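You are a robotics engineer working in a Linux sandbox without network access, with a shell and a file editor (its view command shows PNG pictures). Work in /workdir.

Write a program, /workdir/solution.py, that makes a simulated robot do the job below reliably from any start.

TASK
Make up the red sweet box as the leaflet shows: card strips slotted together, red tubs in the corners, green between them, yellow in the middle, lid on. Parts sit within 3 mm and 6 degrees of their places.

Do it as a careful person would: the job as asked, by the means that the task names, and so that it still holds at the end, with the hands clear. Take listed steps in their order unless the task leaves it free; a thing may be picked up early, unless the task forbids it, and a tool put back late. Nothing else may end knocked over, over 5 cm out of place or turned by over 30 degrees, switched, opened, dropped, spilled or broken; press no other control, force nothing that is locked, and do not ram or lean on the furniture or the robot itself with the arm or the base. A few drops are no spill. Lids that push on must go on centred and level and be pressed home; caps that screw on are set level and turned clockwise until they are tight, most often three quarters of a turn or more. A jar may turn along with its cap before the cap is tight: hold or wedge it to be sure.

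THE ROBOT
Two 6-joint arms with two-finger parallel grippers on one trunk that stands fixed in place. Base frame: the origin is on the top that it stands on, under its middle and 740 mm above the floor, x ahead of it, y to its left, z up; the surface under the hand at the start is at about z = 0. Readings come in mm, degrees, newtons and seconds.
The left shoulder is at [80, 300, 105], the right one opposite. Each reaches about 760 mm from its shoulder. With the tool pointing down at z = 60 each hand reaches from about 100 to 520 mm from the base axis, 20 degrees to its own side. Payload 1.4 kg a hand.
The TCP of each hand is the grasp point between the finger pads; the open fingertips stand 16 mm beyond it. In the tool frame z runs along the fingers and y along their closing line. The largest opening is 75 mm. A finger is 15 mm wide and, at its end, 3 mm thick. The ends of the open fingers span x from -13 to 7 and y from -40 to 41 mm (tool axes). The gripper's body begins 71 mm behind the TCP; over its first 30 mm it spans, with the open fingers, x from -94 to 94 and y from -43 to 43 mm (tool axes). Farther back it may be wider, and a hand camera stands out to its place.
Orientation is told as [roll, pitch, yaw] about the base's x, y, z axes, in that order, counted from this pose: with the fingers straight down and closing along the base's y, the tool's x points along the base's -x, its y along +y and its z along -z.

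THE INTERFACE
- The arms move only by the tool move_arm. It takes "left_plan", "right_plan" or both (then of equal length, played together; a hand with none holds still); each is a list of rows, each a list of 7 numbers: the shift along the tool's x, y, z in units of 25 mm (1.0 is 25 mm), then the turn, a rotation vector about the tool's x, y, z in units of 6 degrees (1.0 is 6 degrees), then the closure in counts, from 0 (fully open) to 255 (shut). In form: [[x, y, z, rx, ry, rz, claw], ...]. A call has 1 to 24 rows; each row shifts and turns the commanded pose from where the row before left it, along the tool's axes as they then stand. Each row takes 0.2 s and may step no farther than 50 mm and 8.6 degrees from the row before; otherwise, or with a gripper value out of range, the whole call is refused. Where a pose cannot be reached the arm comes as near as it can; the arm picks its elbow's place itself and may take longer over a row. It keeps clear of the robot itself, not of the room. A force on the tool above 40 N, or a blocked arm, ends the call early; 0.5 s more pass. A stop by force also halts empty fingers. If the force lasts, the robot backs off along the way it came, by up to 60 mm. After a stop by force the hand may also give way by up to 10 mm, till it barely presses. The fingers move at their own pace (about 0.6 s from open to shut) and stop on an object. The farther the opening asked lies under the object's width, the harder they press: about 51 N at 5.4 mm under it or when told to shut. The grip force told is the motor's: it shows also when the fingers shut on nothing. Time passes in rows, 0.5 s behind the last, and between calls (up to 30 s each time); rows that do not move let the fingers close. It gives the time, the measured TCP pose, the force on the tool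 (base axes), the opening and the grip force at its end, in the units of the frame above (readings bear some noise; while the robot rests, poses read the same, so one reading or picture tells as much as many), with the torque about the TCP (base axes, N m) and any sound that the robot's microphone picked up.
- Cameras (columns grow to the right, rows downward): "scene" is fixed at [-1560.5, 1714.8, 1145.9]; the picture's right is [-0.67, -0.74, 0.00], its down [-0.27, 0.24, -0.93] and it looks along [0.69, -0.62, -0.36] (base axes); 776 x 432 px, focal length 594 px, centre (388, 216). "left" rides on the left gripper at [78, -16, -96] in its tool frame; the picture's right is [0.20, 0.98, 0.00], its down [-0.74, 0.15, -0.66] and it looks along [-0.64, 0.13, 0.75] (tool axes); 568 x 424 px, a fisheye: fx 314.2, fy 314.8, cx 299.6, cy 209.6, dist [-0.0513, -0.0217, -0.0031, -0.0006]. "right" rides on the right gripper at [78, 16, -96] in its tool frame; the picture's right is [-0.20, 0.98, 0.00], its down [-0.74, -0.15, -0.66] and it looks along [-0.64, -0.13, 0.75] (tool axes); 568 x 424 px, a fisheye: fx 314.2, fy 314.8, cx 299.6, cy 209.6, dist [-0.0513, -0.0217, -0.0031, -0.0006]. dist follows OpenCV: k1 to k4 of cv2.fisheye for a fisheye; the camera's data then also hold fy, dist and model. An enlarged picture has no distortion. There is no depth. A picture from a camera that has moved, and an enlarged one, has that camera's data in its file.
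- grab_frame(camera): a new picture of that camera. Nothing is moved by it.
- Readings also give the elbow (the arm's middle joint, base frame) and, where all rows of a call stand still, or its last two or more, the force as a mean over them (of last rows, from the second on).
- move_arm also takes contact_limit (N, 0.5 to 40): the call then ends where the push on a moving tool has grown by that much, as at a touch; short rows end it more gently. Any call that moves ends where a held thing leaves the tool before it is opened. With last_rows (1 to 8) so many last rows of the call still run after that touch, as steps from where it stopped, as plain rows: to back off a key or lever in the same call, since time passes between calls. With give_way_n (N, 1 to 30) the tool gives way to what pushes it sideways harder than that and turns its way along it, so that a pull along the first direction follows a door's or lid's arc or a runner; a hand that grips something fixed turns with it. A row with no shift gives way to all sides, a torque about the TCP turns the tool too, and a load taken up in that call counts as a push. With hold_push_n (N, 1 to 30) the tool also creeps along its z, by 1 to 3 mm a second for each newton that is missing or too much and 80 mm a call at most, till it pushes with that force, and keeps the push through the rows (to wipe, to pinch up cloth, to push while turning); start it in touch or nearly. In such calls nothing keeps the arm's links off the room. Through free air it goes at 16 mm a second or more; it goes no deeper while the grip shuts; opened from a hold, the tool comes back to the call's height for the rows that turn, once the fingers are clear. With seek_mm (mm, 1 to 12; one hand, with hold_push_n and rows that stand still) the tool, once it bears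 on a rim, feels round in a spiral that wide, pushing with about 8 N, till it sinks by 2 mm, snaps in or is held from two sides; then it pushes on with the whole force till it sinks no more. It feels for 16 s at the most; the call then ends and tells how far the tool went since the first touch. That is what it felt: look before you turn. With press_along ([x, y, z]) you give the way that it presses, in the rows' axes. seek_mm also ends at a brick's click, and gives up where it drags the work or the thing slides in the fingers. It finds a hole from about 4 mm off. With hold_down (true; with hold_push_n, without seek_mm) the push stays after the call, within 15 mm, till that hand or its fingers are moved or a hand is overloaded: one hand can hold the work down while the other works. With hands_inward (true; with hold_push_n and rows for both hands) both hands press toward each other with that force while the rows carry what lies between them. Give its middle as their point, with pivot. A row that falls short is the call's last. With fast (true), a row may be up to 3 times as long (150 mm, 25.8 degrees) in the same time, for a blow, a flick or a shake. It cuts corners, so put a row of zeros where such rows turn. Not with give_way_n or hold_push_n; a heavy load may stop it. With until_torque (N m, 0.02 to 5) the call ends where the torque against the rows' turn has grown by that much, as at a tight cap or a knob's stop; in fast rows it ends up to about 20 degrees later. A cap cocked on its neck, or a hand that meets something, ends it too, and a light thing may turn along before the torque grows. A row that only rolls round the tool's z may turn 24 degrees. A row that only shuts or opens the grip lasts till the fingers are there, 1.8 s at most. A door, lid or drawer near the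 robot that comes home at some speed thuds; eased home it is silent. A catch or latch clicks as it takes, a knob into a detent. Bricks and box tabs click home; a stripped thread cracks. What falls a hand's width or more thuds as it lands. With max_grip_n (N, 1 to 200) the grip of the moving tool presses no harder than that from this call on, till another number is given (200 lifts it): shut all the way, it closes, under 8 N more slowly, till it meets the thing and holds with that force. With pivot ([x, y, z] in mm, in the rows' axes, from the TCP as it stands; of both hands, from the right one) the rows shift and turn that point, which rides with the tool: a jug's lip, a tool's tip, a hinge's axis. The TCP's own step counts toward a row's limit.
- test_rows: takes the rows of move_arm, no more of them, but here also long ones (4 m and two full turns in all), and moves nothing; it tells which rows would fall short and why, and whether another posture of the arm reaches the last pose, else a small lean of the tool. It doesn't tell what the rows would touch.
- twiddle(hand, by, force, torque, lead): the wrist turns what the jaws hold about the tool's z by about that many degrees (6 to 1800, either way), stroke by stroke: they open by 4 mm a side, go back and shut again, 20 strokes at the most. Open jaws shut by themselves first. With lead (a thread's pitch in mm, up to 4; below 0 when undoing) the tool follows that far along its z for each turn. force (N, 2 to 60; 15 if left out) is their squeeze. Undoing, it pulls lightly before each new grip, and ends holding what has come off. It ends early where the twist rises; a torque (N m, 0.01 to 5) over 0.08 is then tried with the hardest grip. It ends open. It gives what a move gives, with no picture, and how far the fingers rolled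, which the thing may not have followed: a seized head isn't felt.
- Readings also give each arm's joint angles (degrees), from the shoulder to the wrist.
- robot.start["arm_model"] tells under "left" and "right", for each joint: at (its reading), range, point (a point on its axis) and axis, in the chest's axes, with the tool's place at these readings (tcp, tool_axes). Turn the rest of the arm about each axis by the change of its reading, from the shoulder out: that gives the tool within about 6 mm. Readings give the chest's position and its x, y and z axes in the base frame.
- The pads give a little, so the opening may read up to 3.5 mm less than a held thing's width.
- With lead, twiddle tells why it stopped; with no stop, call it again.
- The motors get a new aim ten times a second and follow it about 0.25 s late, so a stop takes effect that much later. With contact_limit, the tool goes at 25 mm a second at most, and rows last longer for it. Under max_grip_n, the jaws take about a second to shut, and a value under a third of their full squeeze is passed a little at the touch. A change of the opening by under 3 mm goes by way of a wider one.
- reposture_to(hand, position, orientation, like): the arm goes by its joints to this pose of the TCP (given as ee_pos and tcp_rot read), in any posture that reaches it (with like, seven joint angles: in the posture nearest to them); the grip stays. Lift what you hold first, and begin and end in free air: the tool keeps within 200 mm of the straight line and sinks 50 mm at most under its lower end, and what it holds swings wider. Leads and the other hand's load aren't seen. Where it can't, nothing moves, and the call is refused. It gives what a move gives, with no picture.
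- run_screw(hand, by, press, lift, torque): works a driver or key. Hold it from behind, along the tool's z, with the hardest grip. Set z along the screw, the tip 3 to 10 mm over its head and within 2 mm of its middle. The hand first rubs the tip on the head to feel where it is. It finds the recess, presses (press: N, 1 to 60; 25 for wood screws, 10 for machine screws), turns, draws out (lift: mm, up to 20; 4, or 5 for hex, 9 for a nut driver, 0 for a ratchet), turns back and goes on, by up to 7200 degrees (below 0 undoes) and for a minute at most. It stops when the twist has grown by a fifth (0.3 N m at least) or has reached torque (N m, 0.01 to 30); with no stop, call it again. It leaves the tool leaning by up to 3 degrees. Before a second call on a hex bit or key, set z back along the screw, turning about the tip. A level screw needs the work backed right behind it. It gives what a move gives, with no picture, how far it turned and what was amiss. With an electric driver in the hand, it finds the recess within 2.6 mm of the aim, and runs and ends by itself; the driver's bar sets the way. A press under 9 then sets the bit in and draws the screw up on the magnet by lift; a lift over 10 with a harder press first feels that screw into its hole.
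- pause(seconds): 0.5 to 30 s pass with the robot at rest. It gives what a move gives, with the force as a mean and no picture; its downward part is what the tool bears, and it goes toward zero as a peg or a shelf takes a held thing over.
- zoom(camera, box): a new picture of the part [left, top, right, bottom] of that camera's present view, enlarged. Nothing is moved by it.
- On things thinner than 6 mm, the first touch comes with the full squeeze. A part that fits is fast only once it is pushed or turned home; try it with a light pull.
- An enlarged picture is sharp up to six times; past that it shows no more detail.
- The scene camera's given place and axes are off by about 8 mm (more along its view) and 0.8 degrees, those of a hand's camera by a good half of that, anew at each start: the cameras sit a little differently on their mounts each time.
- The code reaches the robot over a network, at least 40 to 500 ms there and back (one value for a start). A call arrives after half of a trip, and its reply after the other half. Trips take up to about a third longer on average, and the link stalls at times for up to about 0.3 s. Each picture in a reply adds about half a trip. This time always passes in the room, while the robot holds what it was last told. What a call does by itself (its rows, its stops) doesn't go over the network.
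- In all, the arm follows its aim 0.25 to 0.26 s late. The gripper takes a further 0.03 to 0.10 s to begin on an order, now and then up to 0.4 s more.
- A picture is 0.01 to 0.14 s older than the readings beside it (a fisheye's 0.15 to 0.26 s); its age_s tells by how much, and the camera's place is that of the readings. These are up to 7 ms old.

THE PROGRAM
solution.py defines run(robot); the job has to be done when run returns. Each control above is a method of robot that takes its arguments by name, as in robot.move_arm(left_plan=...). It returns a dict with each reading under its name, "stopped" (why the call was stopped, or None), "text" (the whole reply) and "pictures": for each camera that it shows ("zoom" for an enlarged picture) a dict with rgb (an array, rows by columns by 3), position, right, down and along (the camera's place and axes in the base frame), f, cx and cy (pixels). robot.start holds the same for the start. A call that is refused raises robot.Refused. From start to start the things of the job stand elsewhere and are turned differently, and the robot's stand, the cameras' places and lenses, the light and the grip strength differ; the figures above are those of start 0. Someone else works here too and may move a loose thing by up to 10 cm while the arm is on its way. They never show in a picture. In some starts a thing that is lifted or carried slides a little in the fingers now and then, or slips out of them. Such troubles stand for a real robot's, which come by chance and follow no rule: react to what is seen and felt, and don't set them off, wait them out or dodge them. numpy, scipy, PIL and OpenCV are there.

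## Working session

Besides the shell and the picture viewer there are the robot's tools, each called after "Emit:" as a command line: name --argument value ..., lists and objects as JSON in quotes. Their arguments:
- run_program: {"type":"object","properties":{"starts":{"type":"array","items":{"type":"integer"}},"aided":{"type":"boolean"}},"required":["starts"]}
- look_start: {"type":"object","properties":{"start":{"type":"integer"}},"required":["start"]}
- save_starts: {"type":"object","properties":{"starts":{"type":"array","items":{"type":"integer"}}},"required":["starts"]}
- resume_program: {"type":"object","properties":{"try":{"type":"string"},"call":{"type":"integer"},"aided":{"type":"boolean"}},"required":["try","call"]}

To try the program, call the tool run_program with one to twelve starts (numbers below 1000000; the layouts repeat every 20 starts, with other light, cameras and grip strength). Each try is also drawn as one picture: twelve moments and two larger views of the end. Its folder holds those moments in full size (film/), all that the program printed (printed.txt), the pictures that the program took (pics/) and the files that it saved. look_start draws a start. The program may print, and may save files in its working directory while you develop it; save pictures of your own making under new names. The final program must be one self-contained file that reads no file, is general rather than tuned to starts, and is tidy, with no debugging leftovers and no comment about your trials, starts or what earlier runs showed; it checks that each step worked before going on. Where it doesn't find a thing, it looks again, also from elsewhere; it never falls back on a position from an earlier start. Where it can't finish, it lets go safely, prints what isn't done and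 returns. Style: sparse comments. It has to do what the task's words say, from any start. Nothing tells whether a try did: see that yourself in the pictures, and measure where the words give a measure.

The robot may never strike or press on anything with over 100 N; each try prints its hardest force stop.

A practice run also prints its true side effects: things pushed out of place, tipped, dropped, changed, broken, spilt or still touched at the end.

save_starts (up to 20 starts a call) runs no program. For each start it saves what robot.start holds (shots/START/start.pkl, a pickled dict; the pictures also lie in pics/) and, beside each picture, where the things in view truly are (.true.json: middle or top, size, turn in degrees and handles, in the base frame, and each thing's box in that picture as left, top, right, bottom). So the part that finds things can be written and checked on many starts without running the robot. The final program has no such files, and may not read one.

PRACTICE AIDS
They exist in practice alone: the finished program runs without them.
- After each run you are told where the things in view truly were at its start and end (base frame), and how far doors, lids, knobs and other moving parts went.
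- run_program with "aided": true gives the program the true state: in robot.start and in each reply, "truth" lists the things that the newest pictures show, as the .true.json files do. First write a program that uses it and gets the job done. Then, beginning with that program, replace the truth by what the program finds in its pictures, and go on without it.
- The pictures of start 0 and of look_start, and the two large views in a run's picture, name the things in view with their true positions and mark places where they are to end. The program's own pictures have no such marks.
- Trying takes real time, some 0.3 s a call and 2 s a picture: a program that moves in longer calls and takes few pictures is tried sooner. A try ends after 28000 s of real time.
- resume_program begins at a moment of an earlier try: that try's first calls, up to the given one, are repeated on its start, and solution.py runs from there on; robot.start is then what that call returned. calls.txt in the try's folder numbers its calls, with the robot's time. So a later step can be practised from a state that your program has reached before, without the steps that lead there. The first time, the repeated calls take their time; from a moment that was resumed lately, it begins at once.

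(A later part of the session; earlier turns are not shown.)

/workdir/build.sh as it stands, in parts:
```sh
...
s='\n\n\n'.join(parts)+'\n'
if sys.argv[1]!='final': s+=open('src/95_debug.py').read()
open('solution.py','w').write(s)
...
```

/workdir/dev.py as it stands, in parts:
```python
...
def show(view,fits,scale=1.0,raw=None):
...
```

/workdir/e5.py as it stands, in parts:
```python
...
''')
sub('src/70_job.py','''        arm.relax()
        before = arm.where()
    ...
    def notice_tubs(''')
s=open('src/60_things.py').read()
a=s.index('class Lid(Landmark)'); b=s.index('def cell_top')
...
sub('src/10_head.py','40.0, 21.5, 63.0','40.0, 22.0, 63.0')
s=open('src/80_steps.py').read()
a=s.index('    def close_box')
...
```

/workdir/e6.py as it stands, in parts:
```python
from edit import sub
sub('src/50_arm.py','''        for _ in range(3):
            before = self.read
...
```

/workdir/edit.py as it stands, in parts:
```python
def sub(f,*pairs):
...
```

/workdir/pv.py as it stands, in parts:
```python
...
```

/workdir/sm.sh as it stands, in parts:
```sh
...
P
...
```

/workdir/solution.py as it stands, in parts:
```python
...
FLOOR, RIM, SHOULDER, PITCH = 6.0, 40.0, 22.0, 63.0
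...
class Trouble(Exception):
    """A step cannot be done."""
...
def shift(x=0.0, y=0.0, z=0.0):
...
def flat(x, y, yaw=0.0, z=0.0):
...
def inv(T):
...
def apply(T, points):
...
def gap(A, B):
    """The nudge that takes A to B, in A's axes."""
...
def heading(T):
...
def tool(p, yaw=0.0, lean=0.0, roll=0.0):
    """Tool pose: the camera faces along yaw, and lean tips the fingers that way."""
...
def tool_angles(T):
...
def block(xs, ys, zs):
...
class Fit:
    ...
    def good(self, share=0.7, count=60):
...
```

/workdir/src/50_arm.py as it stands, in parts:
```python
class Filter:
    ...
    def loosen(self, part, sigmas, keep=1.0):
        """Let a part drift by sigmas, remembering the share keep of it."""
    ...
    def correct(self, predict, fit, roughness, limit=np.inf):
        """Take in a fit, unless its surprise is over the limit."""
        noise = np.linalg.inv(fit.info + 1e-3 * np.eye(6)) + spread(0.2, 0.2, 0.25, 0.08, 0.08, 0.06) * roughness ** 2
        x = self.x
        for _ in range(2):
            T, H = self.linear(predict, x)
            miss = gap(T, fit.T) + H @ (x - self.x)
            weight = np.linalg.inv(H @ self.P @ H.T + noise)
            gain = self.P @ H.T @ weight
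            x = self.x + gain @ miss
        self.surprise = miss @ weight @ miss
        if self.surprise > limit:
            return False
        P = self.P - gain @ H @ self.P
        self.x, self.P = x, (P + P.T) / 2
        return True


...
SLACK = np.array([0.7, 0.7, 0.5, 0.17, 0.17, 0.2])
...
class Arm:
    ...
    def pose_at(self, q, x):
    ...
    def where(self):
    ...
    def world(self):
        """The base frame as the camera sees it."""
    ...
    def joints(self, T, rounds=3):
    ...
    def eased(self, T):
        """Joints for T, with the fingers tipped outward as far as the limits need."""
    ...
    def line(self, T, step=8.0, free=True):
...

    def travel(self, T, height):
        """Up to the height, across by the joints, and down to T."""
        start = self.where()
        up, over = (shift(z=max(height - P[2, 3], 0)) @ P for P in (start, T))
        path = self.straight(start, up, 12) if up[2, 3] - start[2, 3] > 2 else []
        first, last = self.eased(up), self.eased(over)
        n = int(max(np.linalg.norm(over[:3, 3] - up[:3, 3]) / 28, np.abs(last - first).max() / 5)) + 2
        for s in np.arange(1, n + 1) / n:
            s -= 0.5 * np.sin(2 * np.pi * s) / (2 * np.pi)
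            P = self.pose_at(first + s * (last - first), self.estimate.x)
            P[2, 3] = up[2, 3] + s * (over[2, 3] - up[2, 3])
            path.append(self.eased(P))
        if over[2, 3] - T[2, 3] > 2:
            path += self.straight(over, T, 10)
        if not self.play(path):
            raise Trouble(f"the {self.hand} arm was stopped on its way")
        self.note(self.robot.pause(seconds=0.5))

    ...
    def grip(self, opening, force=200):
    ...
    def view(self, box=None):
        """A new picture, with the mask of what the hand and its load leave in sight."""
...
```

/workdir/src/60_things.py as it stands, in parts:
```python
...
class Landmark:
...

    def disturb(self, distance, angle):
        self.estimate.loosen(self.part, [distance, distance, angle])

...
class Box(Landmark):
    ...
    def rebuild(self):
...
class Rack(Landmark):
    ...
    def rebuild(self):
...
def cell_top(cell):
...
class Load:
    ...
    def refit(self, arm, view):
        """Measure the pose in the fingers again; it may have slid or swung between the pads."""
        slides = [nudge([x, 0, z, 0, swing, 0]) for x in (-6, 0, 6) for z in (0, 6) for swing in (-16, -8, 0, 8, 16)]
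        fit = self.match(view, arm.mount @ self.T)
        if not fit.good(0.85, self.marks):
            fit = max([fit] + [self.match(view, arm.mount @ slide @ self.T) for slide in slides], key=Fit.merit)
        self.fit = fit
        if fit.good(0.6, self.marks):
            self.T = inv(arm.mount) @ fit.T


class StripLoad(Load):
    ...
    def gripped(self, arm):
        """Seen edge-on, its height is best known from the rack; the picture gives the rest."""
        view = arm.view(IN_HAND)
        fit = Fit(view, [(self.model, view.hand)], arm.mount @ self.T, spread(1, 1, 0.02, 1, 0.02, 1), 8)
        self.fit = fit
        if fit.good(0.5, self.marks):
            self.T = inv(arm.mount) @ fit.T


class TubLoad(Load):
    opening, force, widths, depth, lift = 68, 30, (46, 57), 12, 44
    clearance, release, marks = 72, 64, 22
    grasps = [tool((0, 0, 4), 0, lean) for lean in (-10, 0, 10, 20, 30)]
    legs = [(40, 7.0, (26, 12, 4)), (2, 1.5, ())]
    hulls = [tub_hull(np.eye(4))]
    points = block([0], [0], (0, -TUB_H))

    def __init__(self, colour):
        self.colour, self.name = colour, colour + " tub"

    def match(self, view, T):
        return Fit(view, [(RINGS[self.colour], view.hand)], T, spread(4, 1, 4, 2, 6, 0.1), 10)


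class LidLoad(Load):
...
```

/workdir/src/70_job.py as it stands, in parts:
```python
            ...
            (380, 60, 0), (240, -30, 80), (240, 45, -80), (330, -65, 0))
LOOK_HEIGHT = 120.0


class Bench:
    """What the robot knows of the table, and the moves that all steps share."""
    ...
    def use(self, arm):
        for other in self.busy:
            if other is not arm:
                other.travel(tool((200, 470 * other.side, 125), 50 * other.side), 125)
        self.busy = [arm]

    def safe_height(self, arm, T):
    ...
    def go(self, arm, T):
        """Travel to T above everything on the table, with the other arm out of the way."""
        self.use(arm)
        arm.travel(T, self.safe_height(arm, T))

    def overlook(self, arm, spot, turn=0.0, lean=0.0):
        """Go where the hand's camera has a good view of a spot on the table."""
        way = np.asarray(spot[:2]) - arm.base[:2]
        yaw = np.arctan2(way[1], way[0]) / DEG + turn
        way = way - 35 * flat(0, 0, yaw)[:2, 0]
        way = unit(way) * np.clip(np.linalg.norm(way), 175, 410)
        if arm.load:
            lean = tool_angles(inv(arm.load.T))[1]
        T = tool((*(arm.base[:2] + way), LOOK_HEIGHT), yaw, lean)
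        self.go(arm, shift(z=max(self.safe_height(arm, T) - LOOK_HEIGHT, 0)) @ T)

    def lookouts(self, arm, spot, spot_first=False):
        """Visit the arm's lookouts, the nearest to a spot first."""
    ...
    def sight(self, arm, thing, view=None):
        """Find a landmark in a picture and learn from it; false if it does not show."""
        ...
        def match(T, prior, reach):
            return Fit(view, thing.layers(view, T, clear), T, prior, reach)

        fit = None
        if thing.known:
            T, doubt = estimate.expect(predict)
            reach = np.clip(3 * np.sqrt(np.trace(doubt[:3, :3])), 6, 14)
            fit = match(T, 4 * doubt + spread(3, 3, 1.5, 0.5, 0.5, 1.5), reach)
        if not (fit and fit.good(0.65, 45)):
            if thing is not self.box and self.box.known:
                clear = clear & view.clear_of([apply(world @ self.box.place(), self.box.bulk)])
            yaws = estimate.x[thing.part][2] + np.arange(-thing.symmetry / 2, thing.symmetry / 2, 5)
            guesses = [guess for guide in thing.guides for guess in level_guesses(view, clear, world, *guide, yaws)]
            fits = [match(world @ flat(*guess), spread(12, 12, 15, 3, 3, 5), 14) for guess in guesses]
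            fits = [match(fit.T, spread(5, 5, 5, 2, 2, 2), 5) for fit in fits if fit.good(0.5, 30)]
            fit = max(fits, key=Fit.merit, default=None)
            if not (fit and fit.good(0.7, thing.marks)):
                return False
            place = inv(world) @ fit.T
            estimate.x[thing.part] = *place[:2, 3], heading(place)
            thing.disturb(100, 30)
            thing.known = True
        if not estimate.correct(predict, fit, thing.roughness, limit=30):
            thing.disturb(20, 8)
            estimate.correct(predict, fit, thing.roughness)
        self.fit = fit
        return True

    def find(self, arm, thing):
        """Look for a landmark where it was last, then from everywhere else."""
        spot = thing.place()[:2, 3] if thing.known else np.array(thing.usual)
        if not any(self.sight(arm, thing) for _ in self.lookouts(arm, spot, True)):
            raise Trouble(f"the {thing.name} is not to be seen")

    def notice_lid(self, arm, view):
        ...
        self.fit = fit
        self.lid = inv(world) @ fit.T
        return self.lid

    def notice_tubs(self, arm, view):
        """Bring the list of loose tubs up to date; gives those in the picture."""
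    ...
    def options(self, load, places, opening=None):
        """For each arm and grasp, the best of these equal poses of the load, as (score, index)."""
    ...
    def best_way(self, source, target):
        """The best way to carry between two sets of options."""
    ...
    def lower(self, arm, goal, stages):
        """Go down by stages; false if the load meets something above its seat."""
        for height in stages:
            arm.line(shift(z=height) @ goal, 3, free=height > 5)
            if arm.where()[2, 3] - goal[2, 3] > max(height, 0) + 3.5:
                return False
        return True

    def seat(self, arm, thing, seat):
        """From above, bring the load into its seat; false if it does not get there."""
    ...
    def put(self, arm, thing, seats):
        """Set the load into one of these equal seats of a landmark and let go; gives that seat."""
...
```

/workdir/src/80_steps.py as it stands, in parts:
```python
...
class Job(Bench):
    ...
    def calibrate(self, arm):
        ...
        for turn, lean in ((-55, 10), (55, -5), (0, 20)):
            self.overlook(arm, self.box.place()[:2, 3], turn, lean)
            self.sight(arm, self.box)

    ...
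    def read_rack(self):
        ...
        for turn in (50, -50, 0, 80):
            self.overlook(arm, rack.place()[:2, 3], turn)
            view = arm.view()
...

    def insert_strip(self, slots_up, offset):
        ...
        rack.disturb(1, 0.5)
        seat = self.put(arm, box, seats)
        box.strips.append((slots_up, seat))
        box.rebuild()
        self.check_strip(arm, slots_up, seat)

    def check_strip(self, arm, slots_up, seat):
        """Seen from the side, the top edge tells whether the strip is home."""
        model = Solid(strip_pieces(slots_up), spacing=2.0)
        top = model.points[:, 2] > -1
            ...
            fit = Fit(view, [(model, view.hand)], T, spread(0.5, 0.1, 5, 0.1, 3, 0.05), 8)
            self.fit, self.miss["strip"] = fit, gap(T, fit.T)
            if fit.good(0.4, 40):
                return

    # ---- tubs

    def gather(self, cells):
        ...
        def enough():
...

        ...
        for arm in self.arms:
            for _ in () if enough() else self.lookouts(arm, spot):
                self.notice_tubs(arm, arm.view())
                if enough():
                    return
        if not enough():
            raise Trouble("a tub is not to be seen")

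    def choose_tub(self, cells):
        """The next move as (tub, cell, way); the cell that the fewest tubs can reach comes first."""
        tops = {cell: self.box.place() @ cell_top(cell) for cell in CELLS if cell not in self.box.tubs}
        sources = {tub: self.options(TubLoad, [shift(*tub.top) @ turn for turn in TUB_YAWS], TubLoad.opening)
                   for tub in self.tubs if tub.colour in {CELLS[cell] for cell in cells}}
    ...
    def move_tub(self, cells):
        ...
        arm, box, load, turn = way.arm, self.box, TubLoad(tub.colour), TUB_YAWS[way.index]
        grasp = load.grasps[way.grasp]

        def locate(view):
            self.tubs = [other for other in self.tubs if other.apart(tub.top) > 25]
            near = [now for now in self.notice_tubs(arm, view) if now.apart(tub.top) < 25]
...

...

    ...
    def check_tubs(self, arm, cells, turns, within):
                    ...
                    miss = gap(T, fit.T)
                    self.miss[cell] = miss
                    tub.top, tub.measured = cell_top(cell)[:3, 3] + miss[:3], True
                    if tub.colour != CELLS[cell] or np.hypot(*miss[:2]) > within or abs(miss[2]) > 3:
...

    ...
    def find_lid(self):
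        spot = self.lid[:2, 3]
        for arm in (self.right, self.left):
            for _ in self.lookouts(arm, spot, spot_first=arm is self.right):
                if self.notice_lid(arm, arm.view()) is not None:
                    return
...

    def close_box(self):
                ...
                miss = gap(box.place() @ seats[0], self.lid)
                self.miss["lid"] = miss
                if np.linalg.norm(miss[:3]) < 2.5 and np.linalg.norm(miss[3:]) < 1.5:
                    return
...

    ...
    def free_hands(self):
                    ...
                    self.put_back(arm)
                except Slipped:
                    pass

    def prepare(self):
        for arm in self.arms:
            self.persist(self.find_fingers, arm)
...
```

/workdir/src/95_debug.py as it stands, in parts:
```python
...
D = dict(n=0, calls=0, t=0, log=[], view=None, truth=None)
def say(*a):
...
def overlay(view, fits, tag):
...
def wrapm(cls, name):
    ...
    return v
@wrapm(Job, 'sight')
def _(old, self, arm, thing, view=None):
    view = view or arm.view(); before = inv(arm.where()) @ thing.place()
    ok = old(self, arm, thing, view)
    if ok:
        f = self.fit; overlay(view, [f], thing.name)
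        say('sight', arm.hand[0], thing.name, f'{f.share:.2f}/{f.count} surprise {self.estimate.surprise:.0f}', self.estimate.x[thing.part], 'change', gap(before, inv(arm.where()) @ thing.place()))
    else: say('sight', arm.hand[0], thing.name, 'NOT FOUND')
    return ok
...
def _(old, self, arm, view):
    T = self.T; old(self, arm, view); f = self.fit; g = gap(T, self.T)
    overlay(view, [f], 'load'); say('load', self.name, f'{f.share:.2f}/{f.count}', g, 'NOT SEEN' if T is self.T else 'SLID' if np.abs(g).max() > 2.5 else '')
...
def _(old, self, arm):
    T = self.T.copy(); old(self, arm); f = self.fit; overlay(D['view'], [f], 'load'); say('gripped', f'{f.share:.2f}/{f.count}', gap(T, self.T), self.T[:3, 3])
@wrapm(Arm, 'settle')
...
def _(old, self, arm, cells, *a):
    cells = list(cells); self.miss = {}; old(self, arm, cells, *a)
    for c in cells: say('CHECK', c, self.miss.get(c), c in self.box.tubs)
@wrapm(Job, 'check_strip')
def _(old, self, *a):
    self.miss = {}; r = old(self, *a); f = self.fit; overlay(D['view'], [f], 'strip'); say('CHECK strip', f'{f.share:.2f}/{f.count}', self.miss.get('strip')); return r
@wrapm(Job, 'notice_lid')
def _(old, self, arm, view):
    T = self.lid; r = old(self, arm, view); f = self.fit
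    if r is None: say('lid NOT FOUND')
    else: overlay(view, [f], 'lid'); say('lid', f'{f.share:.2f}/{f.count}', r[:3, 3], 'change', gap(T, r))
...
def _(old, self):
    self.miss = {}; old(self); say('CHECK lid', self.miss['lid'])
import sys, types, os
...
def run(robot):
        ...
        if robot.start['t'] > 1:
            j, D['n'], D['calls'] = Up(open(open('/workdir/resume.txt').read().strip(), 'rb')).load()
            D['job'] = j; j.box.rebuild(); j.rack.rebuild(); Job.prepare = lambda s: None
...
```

```bash
cd /workdir; cp -r src tmp/src_016; cat > tmp/e.py <<'E'
import sys; sys.path.insert(0,'/workdir')
from edit import sub
sub('src/50_arm.py',
'''        self.surprise = miss @ weight @ miss
        if self.surprise > limit:
''','''        if miss @ weight @ miss > limit:
''',
'''    def travel(self, T, height):
        """Up to the height, across by the joints, and down to T."""
''','''    def travel(self, T, height, overhang):
        """Up to the height, across by the joints but drawn back by any overhang, and down to T."""
''',
'''        first, last = self.eased(up), self.eased(over)
''','''        first, last = self.eased(up), self.eased(over)
        allowed = [overhang(self, P) for P in (up, over)]
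''',
'''            path.append(self.eased(P))
''','''            P[0, 3] -= max(overhang(self, P) - np.interp(s, (0, 1), allowed), 0)
            path.append(self.eased(P))
''')
sub('src/60_things.py',
'''        self.fit = fit
        if fit.good(0.6, self.marks):''','''        if fit.good(0.6, self.marks):''',
'''        self.fit = fit
        if fit.good(0.5, self.marks):''','''        if fit.good(0.5, self.marks):''',
'tool((0, 0, 4), 0, lean) for lean in (-10','tool((0, 0, 2), 0, lean) for lean in (-10',
'68, 30, (46, 57), 12, 44','68, 30, (46, 57), 14, 44')
sub('src/70_job.py',
'''LOOK_HEIGHT = 120.0
''','''LOOK_HEIGHT = 120.0
HAND_OUTLINE = np.vstack([block([8], (-40, 40), [16]), block([100], (-35, 35), [-80]), block((20, -94), (-94, 94), [-71])])
WIGGLE = ((0, 0), (3, 0), (-3, 0), (0, 3), (0, -3))
''',
'''50 * other.side), 125)
        self.busy = [arm]
''','''50 * other.side), 125, self.overhang)
        self.busy = [arm]

    def change_to(self, arm):
        """An arm that has rested first takes its bearings on the box."""
        if self.busy != [arm]:
            self.find(arm, self.box)

    def overhang(self, arm, T):
        """How far the hand or its load at T reaches behind the box, where the leaflet leans."""
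        held = [apply(arm.load.T, hull) for hull in arm.load.hulls] if arm.load else []
        x, y, z = apply(T, np.vstack([HAND_OUTLINE, *held])).T
        box_x, box_y = self.box.spot()
        aside = np.maximum(np.abs(y - box_y + 75) - 305, 0)
        return max(np.max(x - max(box_x + 140, 400) - 0.45 * z - 1.5 * aside), 0)
''',
'''        arm.travel(T, self.safe_height(arm, T))
''','''        arm.travel(T, self.safe_height(arm, T), self.overhang)
''',
'''        self.go(arm, shift(z=max(self.safe_height(arm, T) - LOOK_HEIGHT, 0)) @ T)
''','''        T[2, 3] = max(self.safe_height(arm, T), LOOK_HEIGHT)
        self.go(arm, shift(x=-self.overhang(arm, T)) @ T)
''',
'''        if not (fit and fit.good(0.65, 45)):
''','''        if not (fit and (fit.good(0.65, 45) or fit.good(0.5, 100))):
''',
'''            place = inv(world) @ fit.T
            estimate.x[thing.part] = *place[:2, 3], heading(place)
            thing.disturb(100, 30)
            thing.known = True
        if not estimate.correct(predict, fit, thing.roughness, limit=30):
            thing.disturb(20, 8)
            estimate.correct(predict, fit, thing.roughness)
        self.fit = fit
        return True
''','''        self.learn(arm, thing, predict, fit)
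        return True

    def learn(self, arm, thing, predict, fit):
        """Put a sighting down to the arm's errors if they can explain it, else to a move of the thing."""
        estimate, before = self.estimate, self.box.place()
        for limit in (30, 20) if thing.known else ():
            if estimate.correct(predict, fit, thing.roughness, limit):
                drift = self.box.place() @ inv(before)
                for tub in self.tubs:
                    tub.top = apply(drift, tub.top)
                return
            estimate.loosen(arm.slack, 3 * SLACK)
            thing.disturb(3, 1)
        place = inv(arm.world()) @ fit.T
        estimate.x[thing.part] = *place[:2, 3], heading(place)
        thing.disturb(100, 30)
        thing.known = True
        estimate.correct(predict, fit, thing.roughness)
''',
'''        spot = thing.place()[:2, 3] if thing.known else np.array(thing.usual)
        if not any(self.sight(arm, thing) for _ in self.lookouts(arm, spot, True)):''',
'''        if not any(self.sight(arm, thing) for _ in self.lookouts(arm, thing.spot(), True)):''',
'''        self.fit = fit
        self.lid =''','''        self.lid =''',
'''        """Go down by stages; false if the load meets something above its seat."""
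        for height in stages:
            arm.line(shift(z=height) @ goal, 3, free=height > 5)
            if arm.where()[2, 3] - goal[2, 3] > max(height, 0) + 3.5:
                return False
        return True
''','''        """Go down by stages, with a wiggle where the load catches; false if it stays caught."""
        for height in stages:
            for x, y in WIGGLE:
                arm.line(shift(z=height) @ goal @ shift(x, y), 3, free=height > 5 and not (x or y))
                if arm.where()[2, 3] - goal[2, 3] < max(height, 0) + 3.5:
                    break
            else:
                return False
        return True
''')
sub('src/60_things.py',
'''    def disturb(self''','''    def spot(self):
        return self.estimate.x[self.part][:2] if self.known else np.array(self.usual)

    def disturb(self''')
sub('src/80_steps.py',
'self.box.place()[:2, 3]','self.box.spot()','rack.place()[:2, 3]','rack.spot()',
'''        seat = self.put(arm, box, seats)
        box.strips.append((slots_up, seat))
        box.rebuild()
        self.check_strip(arm, slots_up, seat)

    def check_strip(self, arm, slots_up, seat):
        """Seen from the side, the top edge tells whether the strip is home."""
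''','''        seat = self.put(arm, box, seats)
        box.strips.append((slots_up, seat))
        box.rebuild()
        self.strip_miss(arm, slots_up, seat)

    def strip_miss(self, arm, slots_up, seat):
        """How far a strip's top edge is from home, seen from the side; None if it does not show."""
''',
'''            self.fit, self.miss["strip"] = fit, gap(T, fit.T)
            if fit.good(0.4, 40):
                return
''','''            if fit.good(0.4, 40):
                return gap(T, fit.T)
        return None
''',
'''            for _ in () if enough() else self.lookouts(arm, spot):
                self.notice_tubs(arm, arm.view())
                if enough():
                    return
        if not enough():
            raise Trouble("a tub is not to be seen")
''','''            if enough():
                return
            self.change_to(arm)
            for _ in self.lookouts(arm, spot):
                self.notice_tubs(arm, arm.view())
                if enough():
                    return
        raise Trouble("a tub is not to be seen")
''',
'''        grasp = load.grasps[way.grasp]

        def locate''','''        grasp = load.grasps[way.grasp]
        self.change_to(arm)

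        def locate''',
'''                    self.miss[cell] = miss
''','',
'''                self.miss["lid"] = miss
''','',
'''        for arm in (self.right, self.left):
            for _ in self.lookouts''','''        for arm in (self.right, self.left):
            self.change_to(arm)
            for _ in self.lookouts''',
'''                except Slipped:
                    pass
''','''                except Slipped:
                    pass
            if arm.opening < 15:
                arm.grip(75)
''')
sub('src/95_debug.py',
'''    if ok:
        f = self.fit; overlay(view, [f], thing.name)
        say('sight', arm.hand[0], thing.name, f'{f.share:.2f}/{f.count} surprise {self.estimate.surprise:.0f}',''',
'''    if ok:
        f = D['learnt']; overlay(view, [f], thing.name)
        say('sight', arm.hand[0], thing.name, f'{f.share:.2f}/{f.count}', ['', '', 'SURPRISE', 'MOVED'][D['corr']],''',
'''    view = view or arm.view(); before''','''    D['corr'] = 0; view = view or arm.view(); before''',
'''@wrapm(Job, 'sight')''','''@wrapm(Filter, 'correct')
def _(old, self, predict, fit, *a, **k):
    D['learnt'] = fit; D['corr'] += 1; return old(self, predict, fit, *a, **k)
@wrapm(Fit, 'good')
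def _(old, self, *a, **k):
    D['fit'] = self; return old(self, *a, **k)
@wrapm(Job, 'sight')''',
'''old(self, arm, view); f = self.fit; g''','''old(self, arm, view); f = D['fit']; g''',
'''old(self, arm); f = self.fit;''','''old(self, arm); f = D['fit'];''',
'''    cells = list(cells); self.miss = {}; old(self, arm, cells, *a)
    for c in cells: say('CHECK', c, self.miss.get(c), c in self.box.tubs)
@wrapm(Job, 'check_strip')
def _(old, self, *a):
    self.miss = {}; r = old(self, *a); f = self.fit; overlay(D['view'], [f], 'strip'); say('CHECK strip', f'{f.share:.2f}/{f.count}', self.miss.get('strip')); return r
''','''    cells = {c: self.box.tubs[c] for c in cells}; old(self, arm, list(cells), *a)
    for c, t in cells.items(): say('CHECK', c, t.top - cell_top(c)[:3, 3] if t.measured else None, c in self.box.tubs)
@wrapm(Job, 'strip_miss')
def _(old, self, *a):
    r = old(self, *a); f = D['fit']; overlay(D['view'], [f], 'strip'); say('CHECK strip', f'{f.share:.2f}/{f.count}', r); return r
''',
'''r = old(self, arm, view); f = self.fit
''','''r = old(self, arm, view); f = D['fit']
''',
'''    self.miss = {}; old(self); say('CHECK lid', self.miss['lid'])''',
'''    old(self); say('CHECK lid', gap(self.box.place() @ shift(z=SHOULDER), self.lid))''')
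E
python3 tmp/e.py; sed -i 's/SLID\\|SOUND/SLID\\|MOVED\\|SOUND/' sm.sh; ./build.sh; grep -n "self.fit\|\.miss" solution.py
cat > t33.py <<'E'
# lid paths with the fence
from dev import *
class R:
    def move_arm(s,**k): raise SystemExit
for s,b,l in [(8,(392,-83,3),(470,-570,-28)),(19,(218,-55,-3),(316,-495,-22)),(14,(220,-140,1),(340,-604,30)),(7,(347,75,0),(380,-350,0)),(4,(347,2,-4),(378,-410,-18)),(13,(253,-154,2),(296,-585,-5))]:
    r=R(); r.start=pickle.load(open(f'shots/{s}/start.pkl','rb')); j=Job(r); j.box.known=True
    j.estimate.x[j.box.part]=b; j.lid=flat(*l); load=LidLoad(); j.busy=[j.right]
    turns=[flat(0,0,90*k) for k in range(4)]; seats=[shift(z=SHOULDER)@t for t in turns]
    tg=j.options(load,[j.box.place()@T for T in seats]); way=j.best_way(j.options(load,[j.lid@T for T in turns]),tg)
    arm=way.arm; g=load.grasps[way.grasp]; load.T=inv(g); arm.load=load
    arm.q=arm.joints(shift(z=52)@j.lid@turns[way.index]@g)
    goal=shift(z=52)@j.box.place()@seats[tg[arm,way.grasp][1]]@g
    paths=[]; arm.play=lambda p,free=True: paths.append(p) or True; arm.note=lambda r:0; r.pause=lambda **k:0
    j.go(arm,goal)
    print(s,tool_angles(g))
    for q in paths[0][2::3]:
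        T=arm.pose_at(q,j.estimate.x); c=apply(T@load.T,load.points)
        print('   ',T[:3,3].round(),tool_angles(T).round(),'maxx',c[:,0].max().round(),'minz',c[:,2].min().round(),'post',np.max(np.abs(apply(inv(T@load.T),arm.base)[:2])).round()-104,'over',round(j.overhang(arm,T)))
E
python3 t33.py
```

```text
1658 lines
8 [ 0. 20.  0.]
    [ 477. -556.  146.] [-27.  20.   0.] maxx 611.0 minz 72.0 post 384.0 over 0
    [ 427. -499.  146.] [-24.  20.   0.] maxx 558.0 minz 71.0 post 311.0 over 0
    [ 433. -402.  147.] [-18.  19.   0.] maxx 558.0 minz 71.0 post 281.0 over 0
    [ 442. -279.  147.] [-11.  19.   0.] maxx 558.0 minz 71.0 post 265.0 over 0
    [ 452. -175.  148.] [-5. 19. -0.] maxx 559.0 minz 72.0 post 276.0 over 0
    [ 423. -114.  148.] [ 0. 20. -0.] maxx 522.0 minz 73.0 post 258.0 over 0
    [392. -83. 148.] [ 3. 20.  0.] maxx 497.0 minz 74.0 post 239.0 over 0
19 [60. 10.  0.]
    [ 315. -484.  146.] [-49.  10.  -0.] maxx 443.0 minz 72.0 post 198.0 over 17
    [ 327. -441.  146.] [-39.  10.  -0.] maxx 442.0 minz 72.0 post 183.0 over 15
    [ 333. -367.  147.] [-23.  10.  -0.] maxx 444.0 minz 72.0 post 159.0 over 12
    [ 300. -265.  147.] [-1. 10. -0.] maxx 436.0 minz 73.0 post 124.0 over 9
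    [ 292. -166.  147.] [21. 10.  0.] maxx 432.0 minz 73.0 post 145.0 over 6
    [ 279. -101.  148.] [40. 10.  0.] maxx 408.0 minz 74.0 post 159.0 over 0
    [239. -68. 148.] [52. 10.  0.] maxx 352.0 minz 74.0 post 152.0 over 0
14 [30. 10.  0.]
    [ 349. -589.  146.] [-28.  10.   0.] maxx 487.0 minz 72.0 post 294.0 over 0
    [ 314. -530.  146.] [-22.  10.   0.] maxx 454.0 minz 72.0 post 233.0 over 0
    [ 285. -431.  147.] [-13.  10.   0.] maxx 426.0 minz 72.0 post 150.0 over 0
    [ 290. -308.  147.] [ 1. 10. -0.] maxx 426.0 minz 72.0 post 100.0 over 0
    [ 303. -211.  147.] [14. 10. -0.] maxx 427.0 minz 73.0 post 103.0 over 0
    [ 269. -162.  148.] [23. 10. -0.] maxx 380.0 minz 73.0 post 88.0 over 0
    [ 230. -143.  148.] [29. 10. -0.] maxx 331.0 minz 74.0 post 64.0 over 0
7 [60. 20.  0.]
    [ 386. -340.  146.] [-27.  20.  -0.] maxx 491.0 minz 72.0 post 220.0 over 0
    [ 410. -295.  146.] [-16.  20.  -0.] maxx 531.0 minz 72.0 post 236.0 over 0
    [ 375. -207.  147.] [ 3. 19. -0.] maxx 513.0 minz 71.0 post 210.0 over 0
    [375. -88. 147.] [27. 19.  0.] maxx 513.0 minz 72.0 post 245.0 over 0
    [391.   9. 148.] [46. 20.  0.] maxx 512.0 minz 73.0 post 276.0 over 0
    [357.  63. 148.] [57. 20.  0.] maxx 461.0 minz 74.0 post 272.0 over 0
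4 [60. 20.  0.]
    [ 384. -399.  146.] [-45.  20.  -0.] maxx 506.0 minz 72.0 post 234.0 over 0
    [ 406. -347.  146.] [-30.  19.  -0.] maxx 506.0 minz 71.0 post 242.0 over 0
    [ 382. -250.  147.] [-6. 19. -0.] maxx 512.0 minz 70.0 post 208.0 over 0
    [ 374. -131.  147.] [23. 19.  0.] maxx 512.0 minz 71.0 post 219.0 over 0
    [376. -44. 148.] [44. 20.  0.] maxx 499.0 minz 73.0 post 228.0 over 0
    [347.   2. 148.] [56. 20. -0.] maxx 454.0 minz 74.0 post 217.0 over 0
13 [30. 10.  0.]
    [ 305. -573.  146.] [-62.  10.  -0.] maxx 409.0 minz 72.0 post 158.0 over 0
    [ 327. -521.  146.] [-52.  10.  -0.] maxx 440.0 minz 72.0 post 152.0 over 0
    [ 294. -431.  147.] [-35.  10.  -0.] maxx 426.0 minz 73.0 post 113.0 over 0
    [ 285. -317.  147.] [-13.  10.   0.] maxx 426.0 minz 73.0 post 73.0 over 0
    [ 297. -225.  148.] [ 8. 10.  0.] maxx 427.0 minz 73.0 post 89.0 over 0
    [ 282. -176.  148.] [23. 10.  0.] maxx 393.0 minz 74.0 post 102.0 over 0
    [ 253. -154.  148.] [32. 10.  0.] maxx 356.0 minz 74.0 post 94.0 over 0
```

Emit:
run_program --starts '[8,9,11,12,13,14]'

```text
start 8: the program ran to its end; ended at 888 s after 602 calls; force stops 0; side effects: none; picture: runs/018_start8/film.png
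truly, at the start (base frame, mm): 
truly, at the end (base frame, mm): red sweet box middle [392.0, -84.0, 20.0], turned -178.0 degrees; slotted card strip middle [391.0, -52.0, 23.0], turned 2.0 degrees; slotted card strip middle [393.0, -115.0, 23.0], turned 2.0 degrees; slotted card strip middle [424.0, -82.0, 23.0], turned 93.0 degrees; slotted card strip middle [361.0, -85.0, 23.0], turned 92.0 degrees; pistachio tub middle [394.0, -146.0, 33.0], turned -170.0 degrees; red date tub middle [457.0, -143.0, 33.0], turned -108.0 degrees; red date tub middle [332.0, -149.0, 33.0], turned -159.0 degrees; kumquat tub middle [392.0, -84.0, 33.0], turned -129.0 degrees; pistachio tub middle [329.0, -86.0, 33.0], turned -75.0 degrees; red date tub middle [327.0, -22.0, 33.0], turned 13.0 degrees; pistachio tub middle [456.0, -81.0, 33.0], turned -126.0 degrees; pistachio tub middle [390.0, -21.0, 33.0], turned -108.0 degrees; red date tub middle [453.0, -18.0, 33.0], turned -99.0 degrees; sweet box lid middle [392.0, -83.0, 58.0], turned -88.0 degrees; strip rack middle [374.0, -309.0, 10.0], turned -78.0 degrees

start 9: the program ran to its end; ended at 853 s after 528 calls; force stops 0; side effects: none; picture: runs/018_start9/film.png
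truly, at the start (base frame, mm): 
truly, at the end (base frame, mm): red sweet box middle [323.0, -98.0, 20.0], turned -86.0 degrees; slotted card strip middle [320.0, -67.0, 23.0], turned 4.0 degrees; slotted card strip middle [324.0, -130.0, 23.0], turned 4.0 degrees; slotted card strip middle [354.0, -96.0, 23.0], turned 94.0 degrees; slotted card strip middle [291.0, -100.0, 23.0], turned 94.0 degrees; pistachio tub middle [318.0, -36.0, 33.0], turned 159.0 degrees; red date tub middle [382.0, -31.0, 33.0], turned -75.0 degrees; kumquat tub middle [322.0, -98.0, 33.0], turned -127.0 degrees; pistachio tub middle [327.0, -161.0, 33.0], turned -96.0 degrees; red date tub middle [390.0, -158.0, 33.0], turned -177.0 degrees; pistachio tub middle [386.0, -94.0, 33.0], turned -124.0 degrees; pistachio tub middle [260.0, -103.0, 33.0], turned -82.0 degrees; red date tub middle [264.0, -166.0, 33.0], turned -97.0 degrees; sweet box lid middle [322.0, -98.0, 58.0], turned 4.0 degrees; strip rack middle [316.0, -297.0, 10.0], turned -93.0 degrees; white tub tray middle [318.0, 165.0, 7.0], turned -92.0 degrees

start 11: the program ran to its end; ended at 814 s after 578 calls; force stops 0; side effects: none; picture: runs/018_start11/film.png
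truly, at the start (base frame, mm): 
truly, at the end (base frame, mm): red sweet box middle [324.0, -47.0, 20.0], turned -90.0 degrees; slotted card strip middle [324.0, -16.0, 23.0], turned 0.0 degrees; slotted card strip middle [324.0, -79.0, 23.0], turned 0.0 degrees; slotted card strip middle [356.0, -47.0, 23.0], turned 90.0 degrees; slotted card strip middle [293.0, -47.0, 23.0], turned 90.0 degrees; pistachio tub middle [324.0, -111.0, 33.0], turned -170.0 degrees; red date tub middle [386.0, 16.0, 33.0], turned 11.0 degrees; red date tub middle [261.0, 15.0, 33.0], turned 8.0 degrees; kumquat tub middle [324.0, -48.0, 33.0], turned -131.0 degrees; pistachio tub middle [261.0, -48.0, 33.0], turned -108.0 degrees; red date tub middle [387.0, -110.0, 33.0], turned -91.0 degrees; pistachio tub middle [388.0, -47.0, 33.0], turned -127.0 degrees; pistachio tub middle [323.0, 15.0, 33.0], turned -138.0 degrees; red date tub middle [262.0, -112.0, 33.0], turned 169.0 degrees; sweet box lid middle [324.0, -48.0, 58.0], turned 0.0 degrees; strip rack middle [348.0, -258.0, 10.0], turned -89.0 degrees

start 12: the program ran to its end; ended at 795 s after 502 calls; force stops 0; side effects: none; picture: runs/018_start12/film.png
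truly, at the start (base frame, mm): 
truly, at the end (base frame, mm): red sweet box middle [304.0, -51.0, 20.0], turned -95.0 degrees; slotted card strip middle [306.0, -20.0, 23.0], turned -6.0 degrees; slotted card strip middle [300.0, -82.0, 23.0], turned -6.0 degrees; slotted card strip middle [335.0, -54.0, 23.0], turned 85.0 degrees; slotted card strip middle [273.0, -48.0, 23.0], turned 85.0 degrees; pistachio tub middle [310.0, 12.0, 33.0], turned -59.0 degrees; red date tub middle [235.0, -107.0, 33.0], turned 150.0 degrees; red date tub middle [373.0, 6.0, 33.0], turned -90.0 degrees; kumquat tub middle [303.0, -52.0, 33.0], turned -139.0 degrees; pistachio tub middle [298.0, -114.0, 33.0], turned -108.0 degrees; red date tub middle [247.0, 18.0, 33.0], turned -99.0 degrees; pistachio tub middle [367.0, -57.0, 33.0], turned -135.0 degrees; pistachio tub middle [241.0, -45.0, 33.0], turned -126.0 degrees; red date tub middle [361.0, -120.0, 33.0], turned -108.0 degrees; sweet box lid middle [304.0, -51.0, 58.0], turned -5.0 degrees; strip rack middle [292.0, -264.0, 10.0], turned -84.0 degrees

start 13: the program ran to its end; ended at 828 s after 542 calls; force stops 0; side effects: none; picture: runs/018_start13/film.png
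truly, at the start (base frame, mm): red sweet box middle [253.0, -154.0, 20.0], turned -88.0 degrees; slotted card strip middle [282.0, -301.0, 25.0], turned -2.0 degrees; slotted card strip middle [281.0, -331.0, 25.0], turned -2.0 degrees; slotted card strip middle [280.0, -361.0, 25.0], turned -2.0 degrees; slotted card strip middle [279.0, -391.0, 25.0], turned -2.0 degrees; pistachio tub middle [191.0, 214.0, 35.0], turned -115.0 degrees; red date tub middle [191.0, 130.0, 35.0], turned -68.0 degrees; red date tub middle [191.0, 46.0, 35.0], turned -71.0 degrees; kumquat tub middle [275.0, 214.0, 35.0], turned -74.0 degrees; pistachio tub middle [275.0, 130.0, 35.0], turned -77.0 degrees; red date tub middle [275.0, 46.0, 35.0], turned -80.0 degrees; pistachio tub middle [359.0, 214.0, 35.0], turned -83.0 degrees; pistachio tub middle [359.0, 130.0, 35.0], turned -86.0 degrees; red date tub middle [359.0, 46.0, 35.0], turned -89.0 degrees; sweet box lid middle [296.0, -585.0, 36.0], turned -95.0 degrees; strip rack middle [281.0, -346.0, 10.0], turned -92.0 degrees
truly, at the end (base frame, mm): red sweet box middle [253.0, -154.0, 20.0], turned -88.0 degrees; slotted card strip middle [252.0, -123.0, 23.0], turned 2.0 degrees; slotted card strip middle [254.0, -186.0, 23.0], turned 2.0 degrees; slotted card strip middle [285.0, -154.0, 23.0], turned 92.0 degrees; slotted card strip middle [222.0, -156.0, 23.0], turned 92.0 degrees; pistachio tub middle [250.0, -92.0, 33.0], turned -170.0 degrees; red date tub middle [318.0, -214.0, 33.0], turned -167.0 degrees; red date tub middle [187.0, -93.0, 33.0], turned 22.0 degrees; kumquat tub middle [253.0, -154.0, 33.0], turned -95.0 degrees; pistachio tub middle [255.0, -217.0, 33.0], turned -75.0 degrees; red date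 tub middle [193.0, -220.0, 33.0], turned -168.0 degrees; pistachio tub middle [190.0, -157.0, 33.0], turned -80.0 degrees; pistachio tub middle [316.0, -152.0, 33.0], turned -110.0 degrees; red date tub middle [314.0, -89.0, 33.0], turned -86.0 degrees; sweet box lid middle [253.0, -155.0, 58.0], turned 3.0 degrees; strip rack middle [281.0, -346.0, 10.0], turned -92.0 degrees
[495 p110] STOP stopped in row 11 (right hand): the held thing left the tool; the commanded pose is now the measured one []
[495 p110] TROUBLE the lid has slipped from the fingers

start 14: the program ran to its end; ended at 1005 s after 623 calls; force stops 0; side effects: none; picture: runs/018_start14/film.png
truly, at the start (base frame, mm): red sweet box middle [220.0, -140.0, 20.0], turned -89.0 degrees; slotted card strip middle [243.0, -303.0, 25.0], turned 14.0 degrees; slotted card strip middle [250.0, -332.0, 25.0], turned 14.0 degrees; slotted card strip middle [257.0, -361.0, 25.0], turned 14.0 degrees; slotted card strip middle [265.0, -390.0, 25.0], turned 14.0 degrees; pistachio tub middle [186.0, 212.0, 35.0], turned -117.0 degrees; red date tub middle [183.0, 128.0, 35.0], turned -70.0 degrees; red date tub middle [180.0, 44.0, 35.0], turned -73.0 degrees; kumquat tub middle [270.0, 209.0, 35.0], turned -76.0 degrees; pistachio tub middle [267.0, 125.0, 35.0], turned -79.0 degrees; red date tub middle [264.0, 41.0, 35.0], turned -82.0 degrees; pistachio tub middle [352.0, 221.0, 35.0], turned 11.0 degrees; pistachio tub middle [351.0, 122.0, 35.0], turned -88.0 degrees; red date tub middle [348.0, 38.0, 35.0], turned -91.0 degrees; sweet box lid middle [340.0, -604.0, 36.0], turned -60.0 degrees; sweet set leaflet middle [519.0, -146.0, 133.0], turned -91.0 degrees
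truly, at the end (base frame, mm): red sweet box middle [220.0, -140.0, 20.0], turned -89.0 degrees; slotted card strip middle [220.0, -109.0, 23.0], turned 1.0 degrees; slotted card strip middle [221.0, -171.0, 23.0], turned 1.0 degrees; slotted card strip middle [252.0, -139.0, 23.0], turned 91.0 degrees; slotted card strip middle [189.0, -140.0, 23.0], turned 91.0 degrees; pistachio tub middle [219.0, -77.0, 33.0], turned -178.0 degrees; red date tub middle [183.0, 125.0, 35.0], turned -77.0 degrees; red date tub middle [159.0, -203.0, 33.0], turned -163.0 degrees; kumquat tub middle [221.0, -140.0, 33.0], turned -100.0 degrees; pistachio tub middle [222.0, -202.0, 33.0], turned -47.0 degrees; red date tub middle [289.0, -12.0, 37.0], turned 148.0 degrees; pistachio tub middle [283.0, -139.0, 33.0], turned 0.0 degrees; pistachio tub middle [158.0, -141.0, 33.0], turned -112.0 degrees; red date tub middle [348.0, 38.0, 35.0], turned -91.0 degrees; sweet box lid middle [340.0, -604.0, 36.0], turned -60.0 degrees; strip rack middle [254.0, -347.0, 10.0], turned -76.0 degrees
[362 p82 ] TROUBLE the red tub is not where it was
[428 p102] TROUBLE a tub is not to be seen
[493 p122] TROUBLE a tub is not to be seen
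[558 p142] TROUBLE a tub is not to be seen
[623 p162] TROUBLE a tub is not to be seen
[623 p162] END <run_path>.Trouble: a tub is not to be seen
```

```bash
cd /workdir; N=6 ./sm.sh runs/018*; grep "tubs\|TAKE" runs/018_start14/trace.txt | sed -n '22,36p' | cut -c1-150; python3 pv.py 2 1 018_start14:82 83 84 85
```

```text
== runs/018_start11
[471 p105] load red tub 0.88/51 [ 0.   0.1 -7.1 -0.1 -1.9  0. ] SLID
[575 p124] CHECK lid [ 0.2  0.  -0.1 -0.   0.2 -0.1]
tub misses [0.6, 0.4, 0.9, 0.7, 1.0, 0.6, 0.3, 0.9, 0.4, 0.6, 0.5, 0.7, 0.5, 0.8, 0.4, 0.2, 0.8, 0.2] strip z [-0.0, -0.2, -0.0, 0.3] takes r0 r0 r0 r0 l10 l20 l20 l10 l10 r20 l20 l20 l0 r10
== runs/018_start12
[500 p112] CHECK lid [ 0.4  0.5 -0.3  0.1 -0.  -0. ]
tub misses [0.7, 0.3, 0.3, 0.4, 0.3, 0.5, 0.9, 0.9, 0.4, 0.7, 0.4, 0.2, 0.3, 0.4, 0.3, 1.2, 0.8, 0.4] strip z [0.5, -0.0, 0.3, 0.2] takes r0 r0 r0 r0 l10 l20 l20 l10 l0 l20 r20 l20 l20 r10
== runs/018_start13
[272 p62 ] load green tub 0.71/39 [-0.5 -0.  -3.3 -0.4 -0.2 -0. ] SLID
[495 p110] STOP stopped in row 11 (right hand): the held thing left the tool; the commanded pose is now the measured one []
[495 p110] TROUBLE the lid has slipped from the fingers
[540 p117] CHECK lid [ 0.2 -0.3  0.  -0.1 -0.2  0.2]
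tub misses [0.5, 0.4, 0.2, 0.4, 0.4, 0.4, 1.1, 0.7, 0.4, 0.2, 0.3, 0.4, 0.4, 0.6, 0.4, 1.0, 0.4, 0.4] strip z [-0.3, -0.2, 0.3, 0.4] takes r0 r0 r0 r0 l20 r20 r30 l20 l10 r10 r0 r10 r20 r10 r10
== runs/018_start14
[306 p69 ] load green tub 1.00/64 [  0.8  -0.1 -12.6   0.1   0.1   0. ] SLID
[362 p82 ] TROUBLE the red tub is not where it was
[428 p102] TROUBLE a tub is not to be seen
[493 p122] TROUBLE a tub is not to be seen
[558 p142] TROUBLE a tub is not to be seen
[623 p162] TROUBLE a tub is not to be seen
tub misses [0.1, 0.4, 0.3, 0.6, 0.4, 0.6] strip z [-0.1, 0.1, 0.4, 0.1] takes r0 r0 r0 r0 l20 r20 r20 l20 l10 r0 r10
== runs/018_start8
[426 p92 ] load red tub 1.00/55 [ 0.1  0.1 -3.1 -0.1  0.5  0. ] SLID
[600 p123] CHECK lid [ 0.6  0.3 -0.5 -0.1  0.1 -0. ]
tub misses [0.5, 0.8, 0.9, 0.6, 0.5, 0.4, 0.6, 1.2, 0.5, 0.7, 0.7, 1.1, 0.7, 0.7, 0.4, 0.8, 1.1, 0.1] strip z [0.0, -0.1, 0.2, 0.2] takes r0 r0 r0 r0 l20 l30 l30 l10 l10 r10 r20 r30 l20 r20
== runs/018_start9
[492 p108] load lid 1.00/120 [ 0.3  0.3  3.2  0.1 -0.3  0. ] SLID
[526 p112] CHECK lid [ 0.1  0.2 -0.1 -0.2 -0.1  0. ]
tub misses [0.3, 0.1, 0.3, 0.5, 0.9, 1.0, 0.6, 1.2, 0.7, 0.3, 0.1, 0.6, 0.7, 0.9, 0.9, 0.6, 1.3, 1.3] strip z [0.1, -0.0, -0.0, 0.4] takes r0 r0 r0 r0 l20 l30 l20 l10 l10 l20 r10 r20 r20 r19
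[301 p68 ] tubs r[183,42,59] r[187,126,60] r[268,36,58] g[192,210,60] known 5
[327 p74 ] TAKE red tub right at [181.   42.   58.8] tool [57. -0.  0.]
[331 p75 ] tubs r[183,43,62] r[190,126,60] r[355,33,59] known 4
[334 p76 ] tubs r[183,43,62] known 4
[339 p77 ] tubs r[183,43,62] known 4
[358 p81 ] TAKE red tub right at [265.8  37.   58.5] tool [57. 10.  0.]
[362 p82 ] tubs r[187,125,63] r[353,35,60] known 2
[372 p84 ] tubs r[352,33,62] known 2
[375 p85 ] tubs r[350,31,61] r[187,122,62] known 2
[378 p86 ] tubs r[350,33,63] known 2
[381 p87 ] tubs r[188,125,62] r[356,33,59] known 2
[384 p88 ] tubs r[188,123,61] r[354,31,58] known 2
[387 p89 ] tubs  known 2
[390 p90 ] tubs  known 2
[393 p91 ] tubs  known 2
```

View /workdir/tmp/a.jpg

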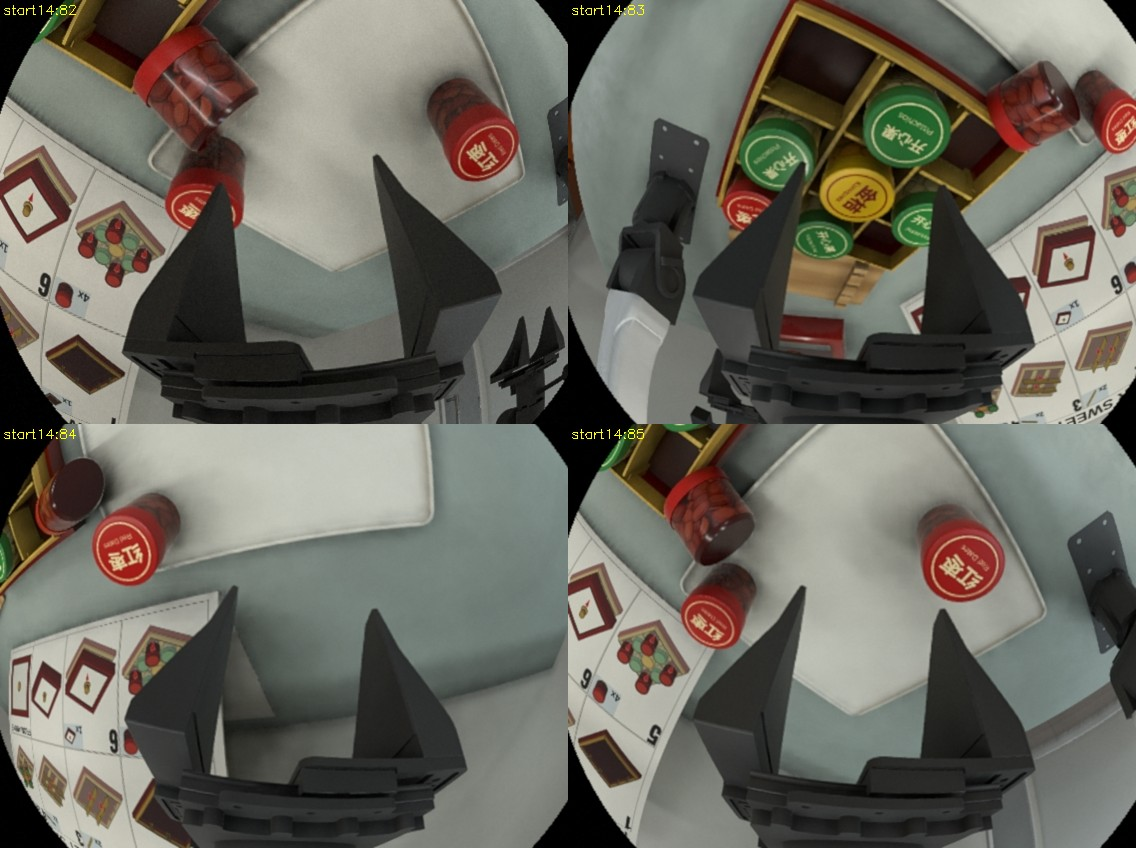

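```bash
cd /workdir; awk '/ p66 /,/ p75 /' runs/018_start14/trace.txt | cut -c1-140 | sed 's/  */ /g'; python3 pv.py 3 0.66 018_start14:67 68 69 70 74 75
```

```text
[293 p66 ] sight l box 0.96/320 [ 220.5 -142.5 -0.4] change [ 0.9 0.4 -0.2 0. 0. 0. ]
[293 p66 ] CHECK (1, 0) [-0.5 -0.4 -0. ] True
[293 p66 ] TAKE green tub left at [197.8 209.8 62.2] tool [-0. 10. 0.]
[296 p66 ] grip 68 -> 68.0 0.0 moved [ 0.9 -0.7 -0.3 -0.1 0. -0.6]
[297 p67 ] tubs r[183,42,59] r[187,126,60] r[267,37,59] r[353,31,58] g[192,210,60] known 5
[299 p67 ] settle 15.7 -> 0.6 in 2
[301 p68 ] tubs r[183,42,59] r[187,126,60] r[268,36,58] g[192,210,60] known 5
[302 p68 ] grip 0 -> 52.8 28.8 moved [ 0.3 0.4 1.4 -0.1 0.2 -0.1]
[306 p69 ] load green tub 1.00/64 [ 0.8 -0.1 -12.6 0.1 0.1 0. ] SLID
[306 p69 ] sight l box 0.78/314 [ 219.4 -142.1 -0.2] change [-2.4 -0.1 -0.1 0. 0.2 -0.2]
[308 p69 ] settle 8.6 -> 0.7 in 2
[309 p70 ] load green tub 1.00/64 [ 0.1 0. -0.1 0. -0.1 0. ] 
[309 p70 ] sight l box 0.80/315 [ 219.4 -142. -0.2] change [ 0.1 -0.2 0.4 -0.1 0. -0. ]
[311 p70 ] settle 0.8 -> 0.7 in 2
[312 p70 ] push z 100.8 miss [ 0.1 -0.5 1.4] [-0.1 -0.2 -0.3] F [ 4.1 -9.1 2.8] lag [-0. -0.6 0.6 -0.5 -0.1 -0. ]
[313 p70 ] push z 86.8 miss [-0.8 0.5 1.5] [-0. -0.1 -0. ] F [ 0.4 -0.9 -1.5] lag [-0.1 -0. 0.3 -0.4 -0.2 -0.5]
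[314 p70 ] push z 78.8 miss [-0.1 -1.2 1.9] [ 0.1 -0.4 -0.1] F [ 1.2 -1.5 1.9] lag [-0.1 0.9 0.5 -0.3 -0.2 -0.5]
[315 p71 ] load green tub 1.00/64 [ 0. 0. -0. 0. 0. 0.] 
[315 p71 ] sight l box 0.83/283 [ 219.3 -142. -0.2] change [-0.2 -0.1 -0.3 0. -0. 0. ]
[317 p71 ] settle 2.6 -> 0.8 in 2
[318 p72 ] load green tub 1.00/64 [-0. -0. 0. -0. -0. 0.] 
[318 p72 ] sight l box 0.82/262 [ 219.3 -142. -0.1] change [ 0.2 0.3 -0.1 0. -0. 0.1]
[318 p72 ] settle 0.6 -> 0.6 in 0
[318 p72 ] RELEASE green tub tool [-56.8 9.9 -0.2] load in box [-0.3 63.4 61.5 -0.1 -0. ]
[319 p72 ] grip 64 -> 64.0 0.0 moved [-0. -0.3 0.2 0. -0.1 0.1]
[321 p73 ] sight l box 0.82/321 [ 219.5 -141.8 -0.2] change [ 0.3 0.2 -0. 0. 0. -0.1]
[321 p73 ] CHECK (0, 1) [-0.4 0.1 0.1] True
[327 p74 ] sight r box 0.87/425 [ 219.1 -141.8 -0.2] change [-1.2 0. 0.1 -0. 0. 0.2]
[327 p74 ] TAKE red tub right at [181. 42. 58.8] tool [57. -0. 0.]
[330 p74 ] grip 68 -> 68.4 0.1 moved [-0.3 -0.4 -0.3 -0.1 -0.1 0.1]
[331 p75 ] tubs r[183,43,62] r[190,126,60] r[355,33,59] known 4
```

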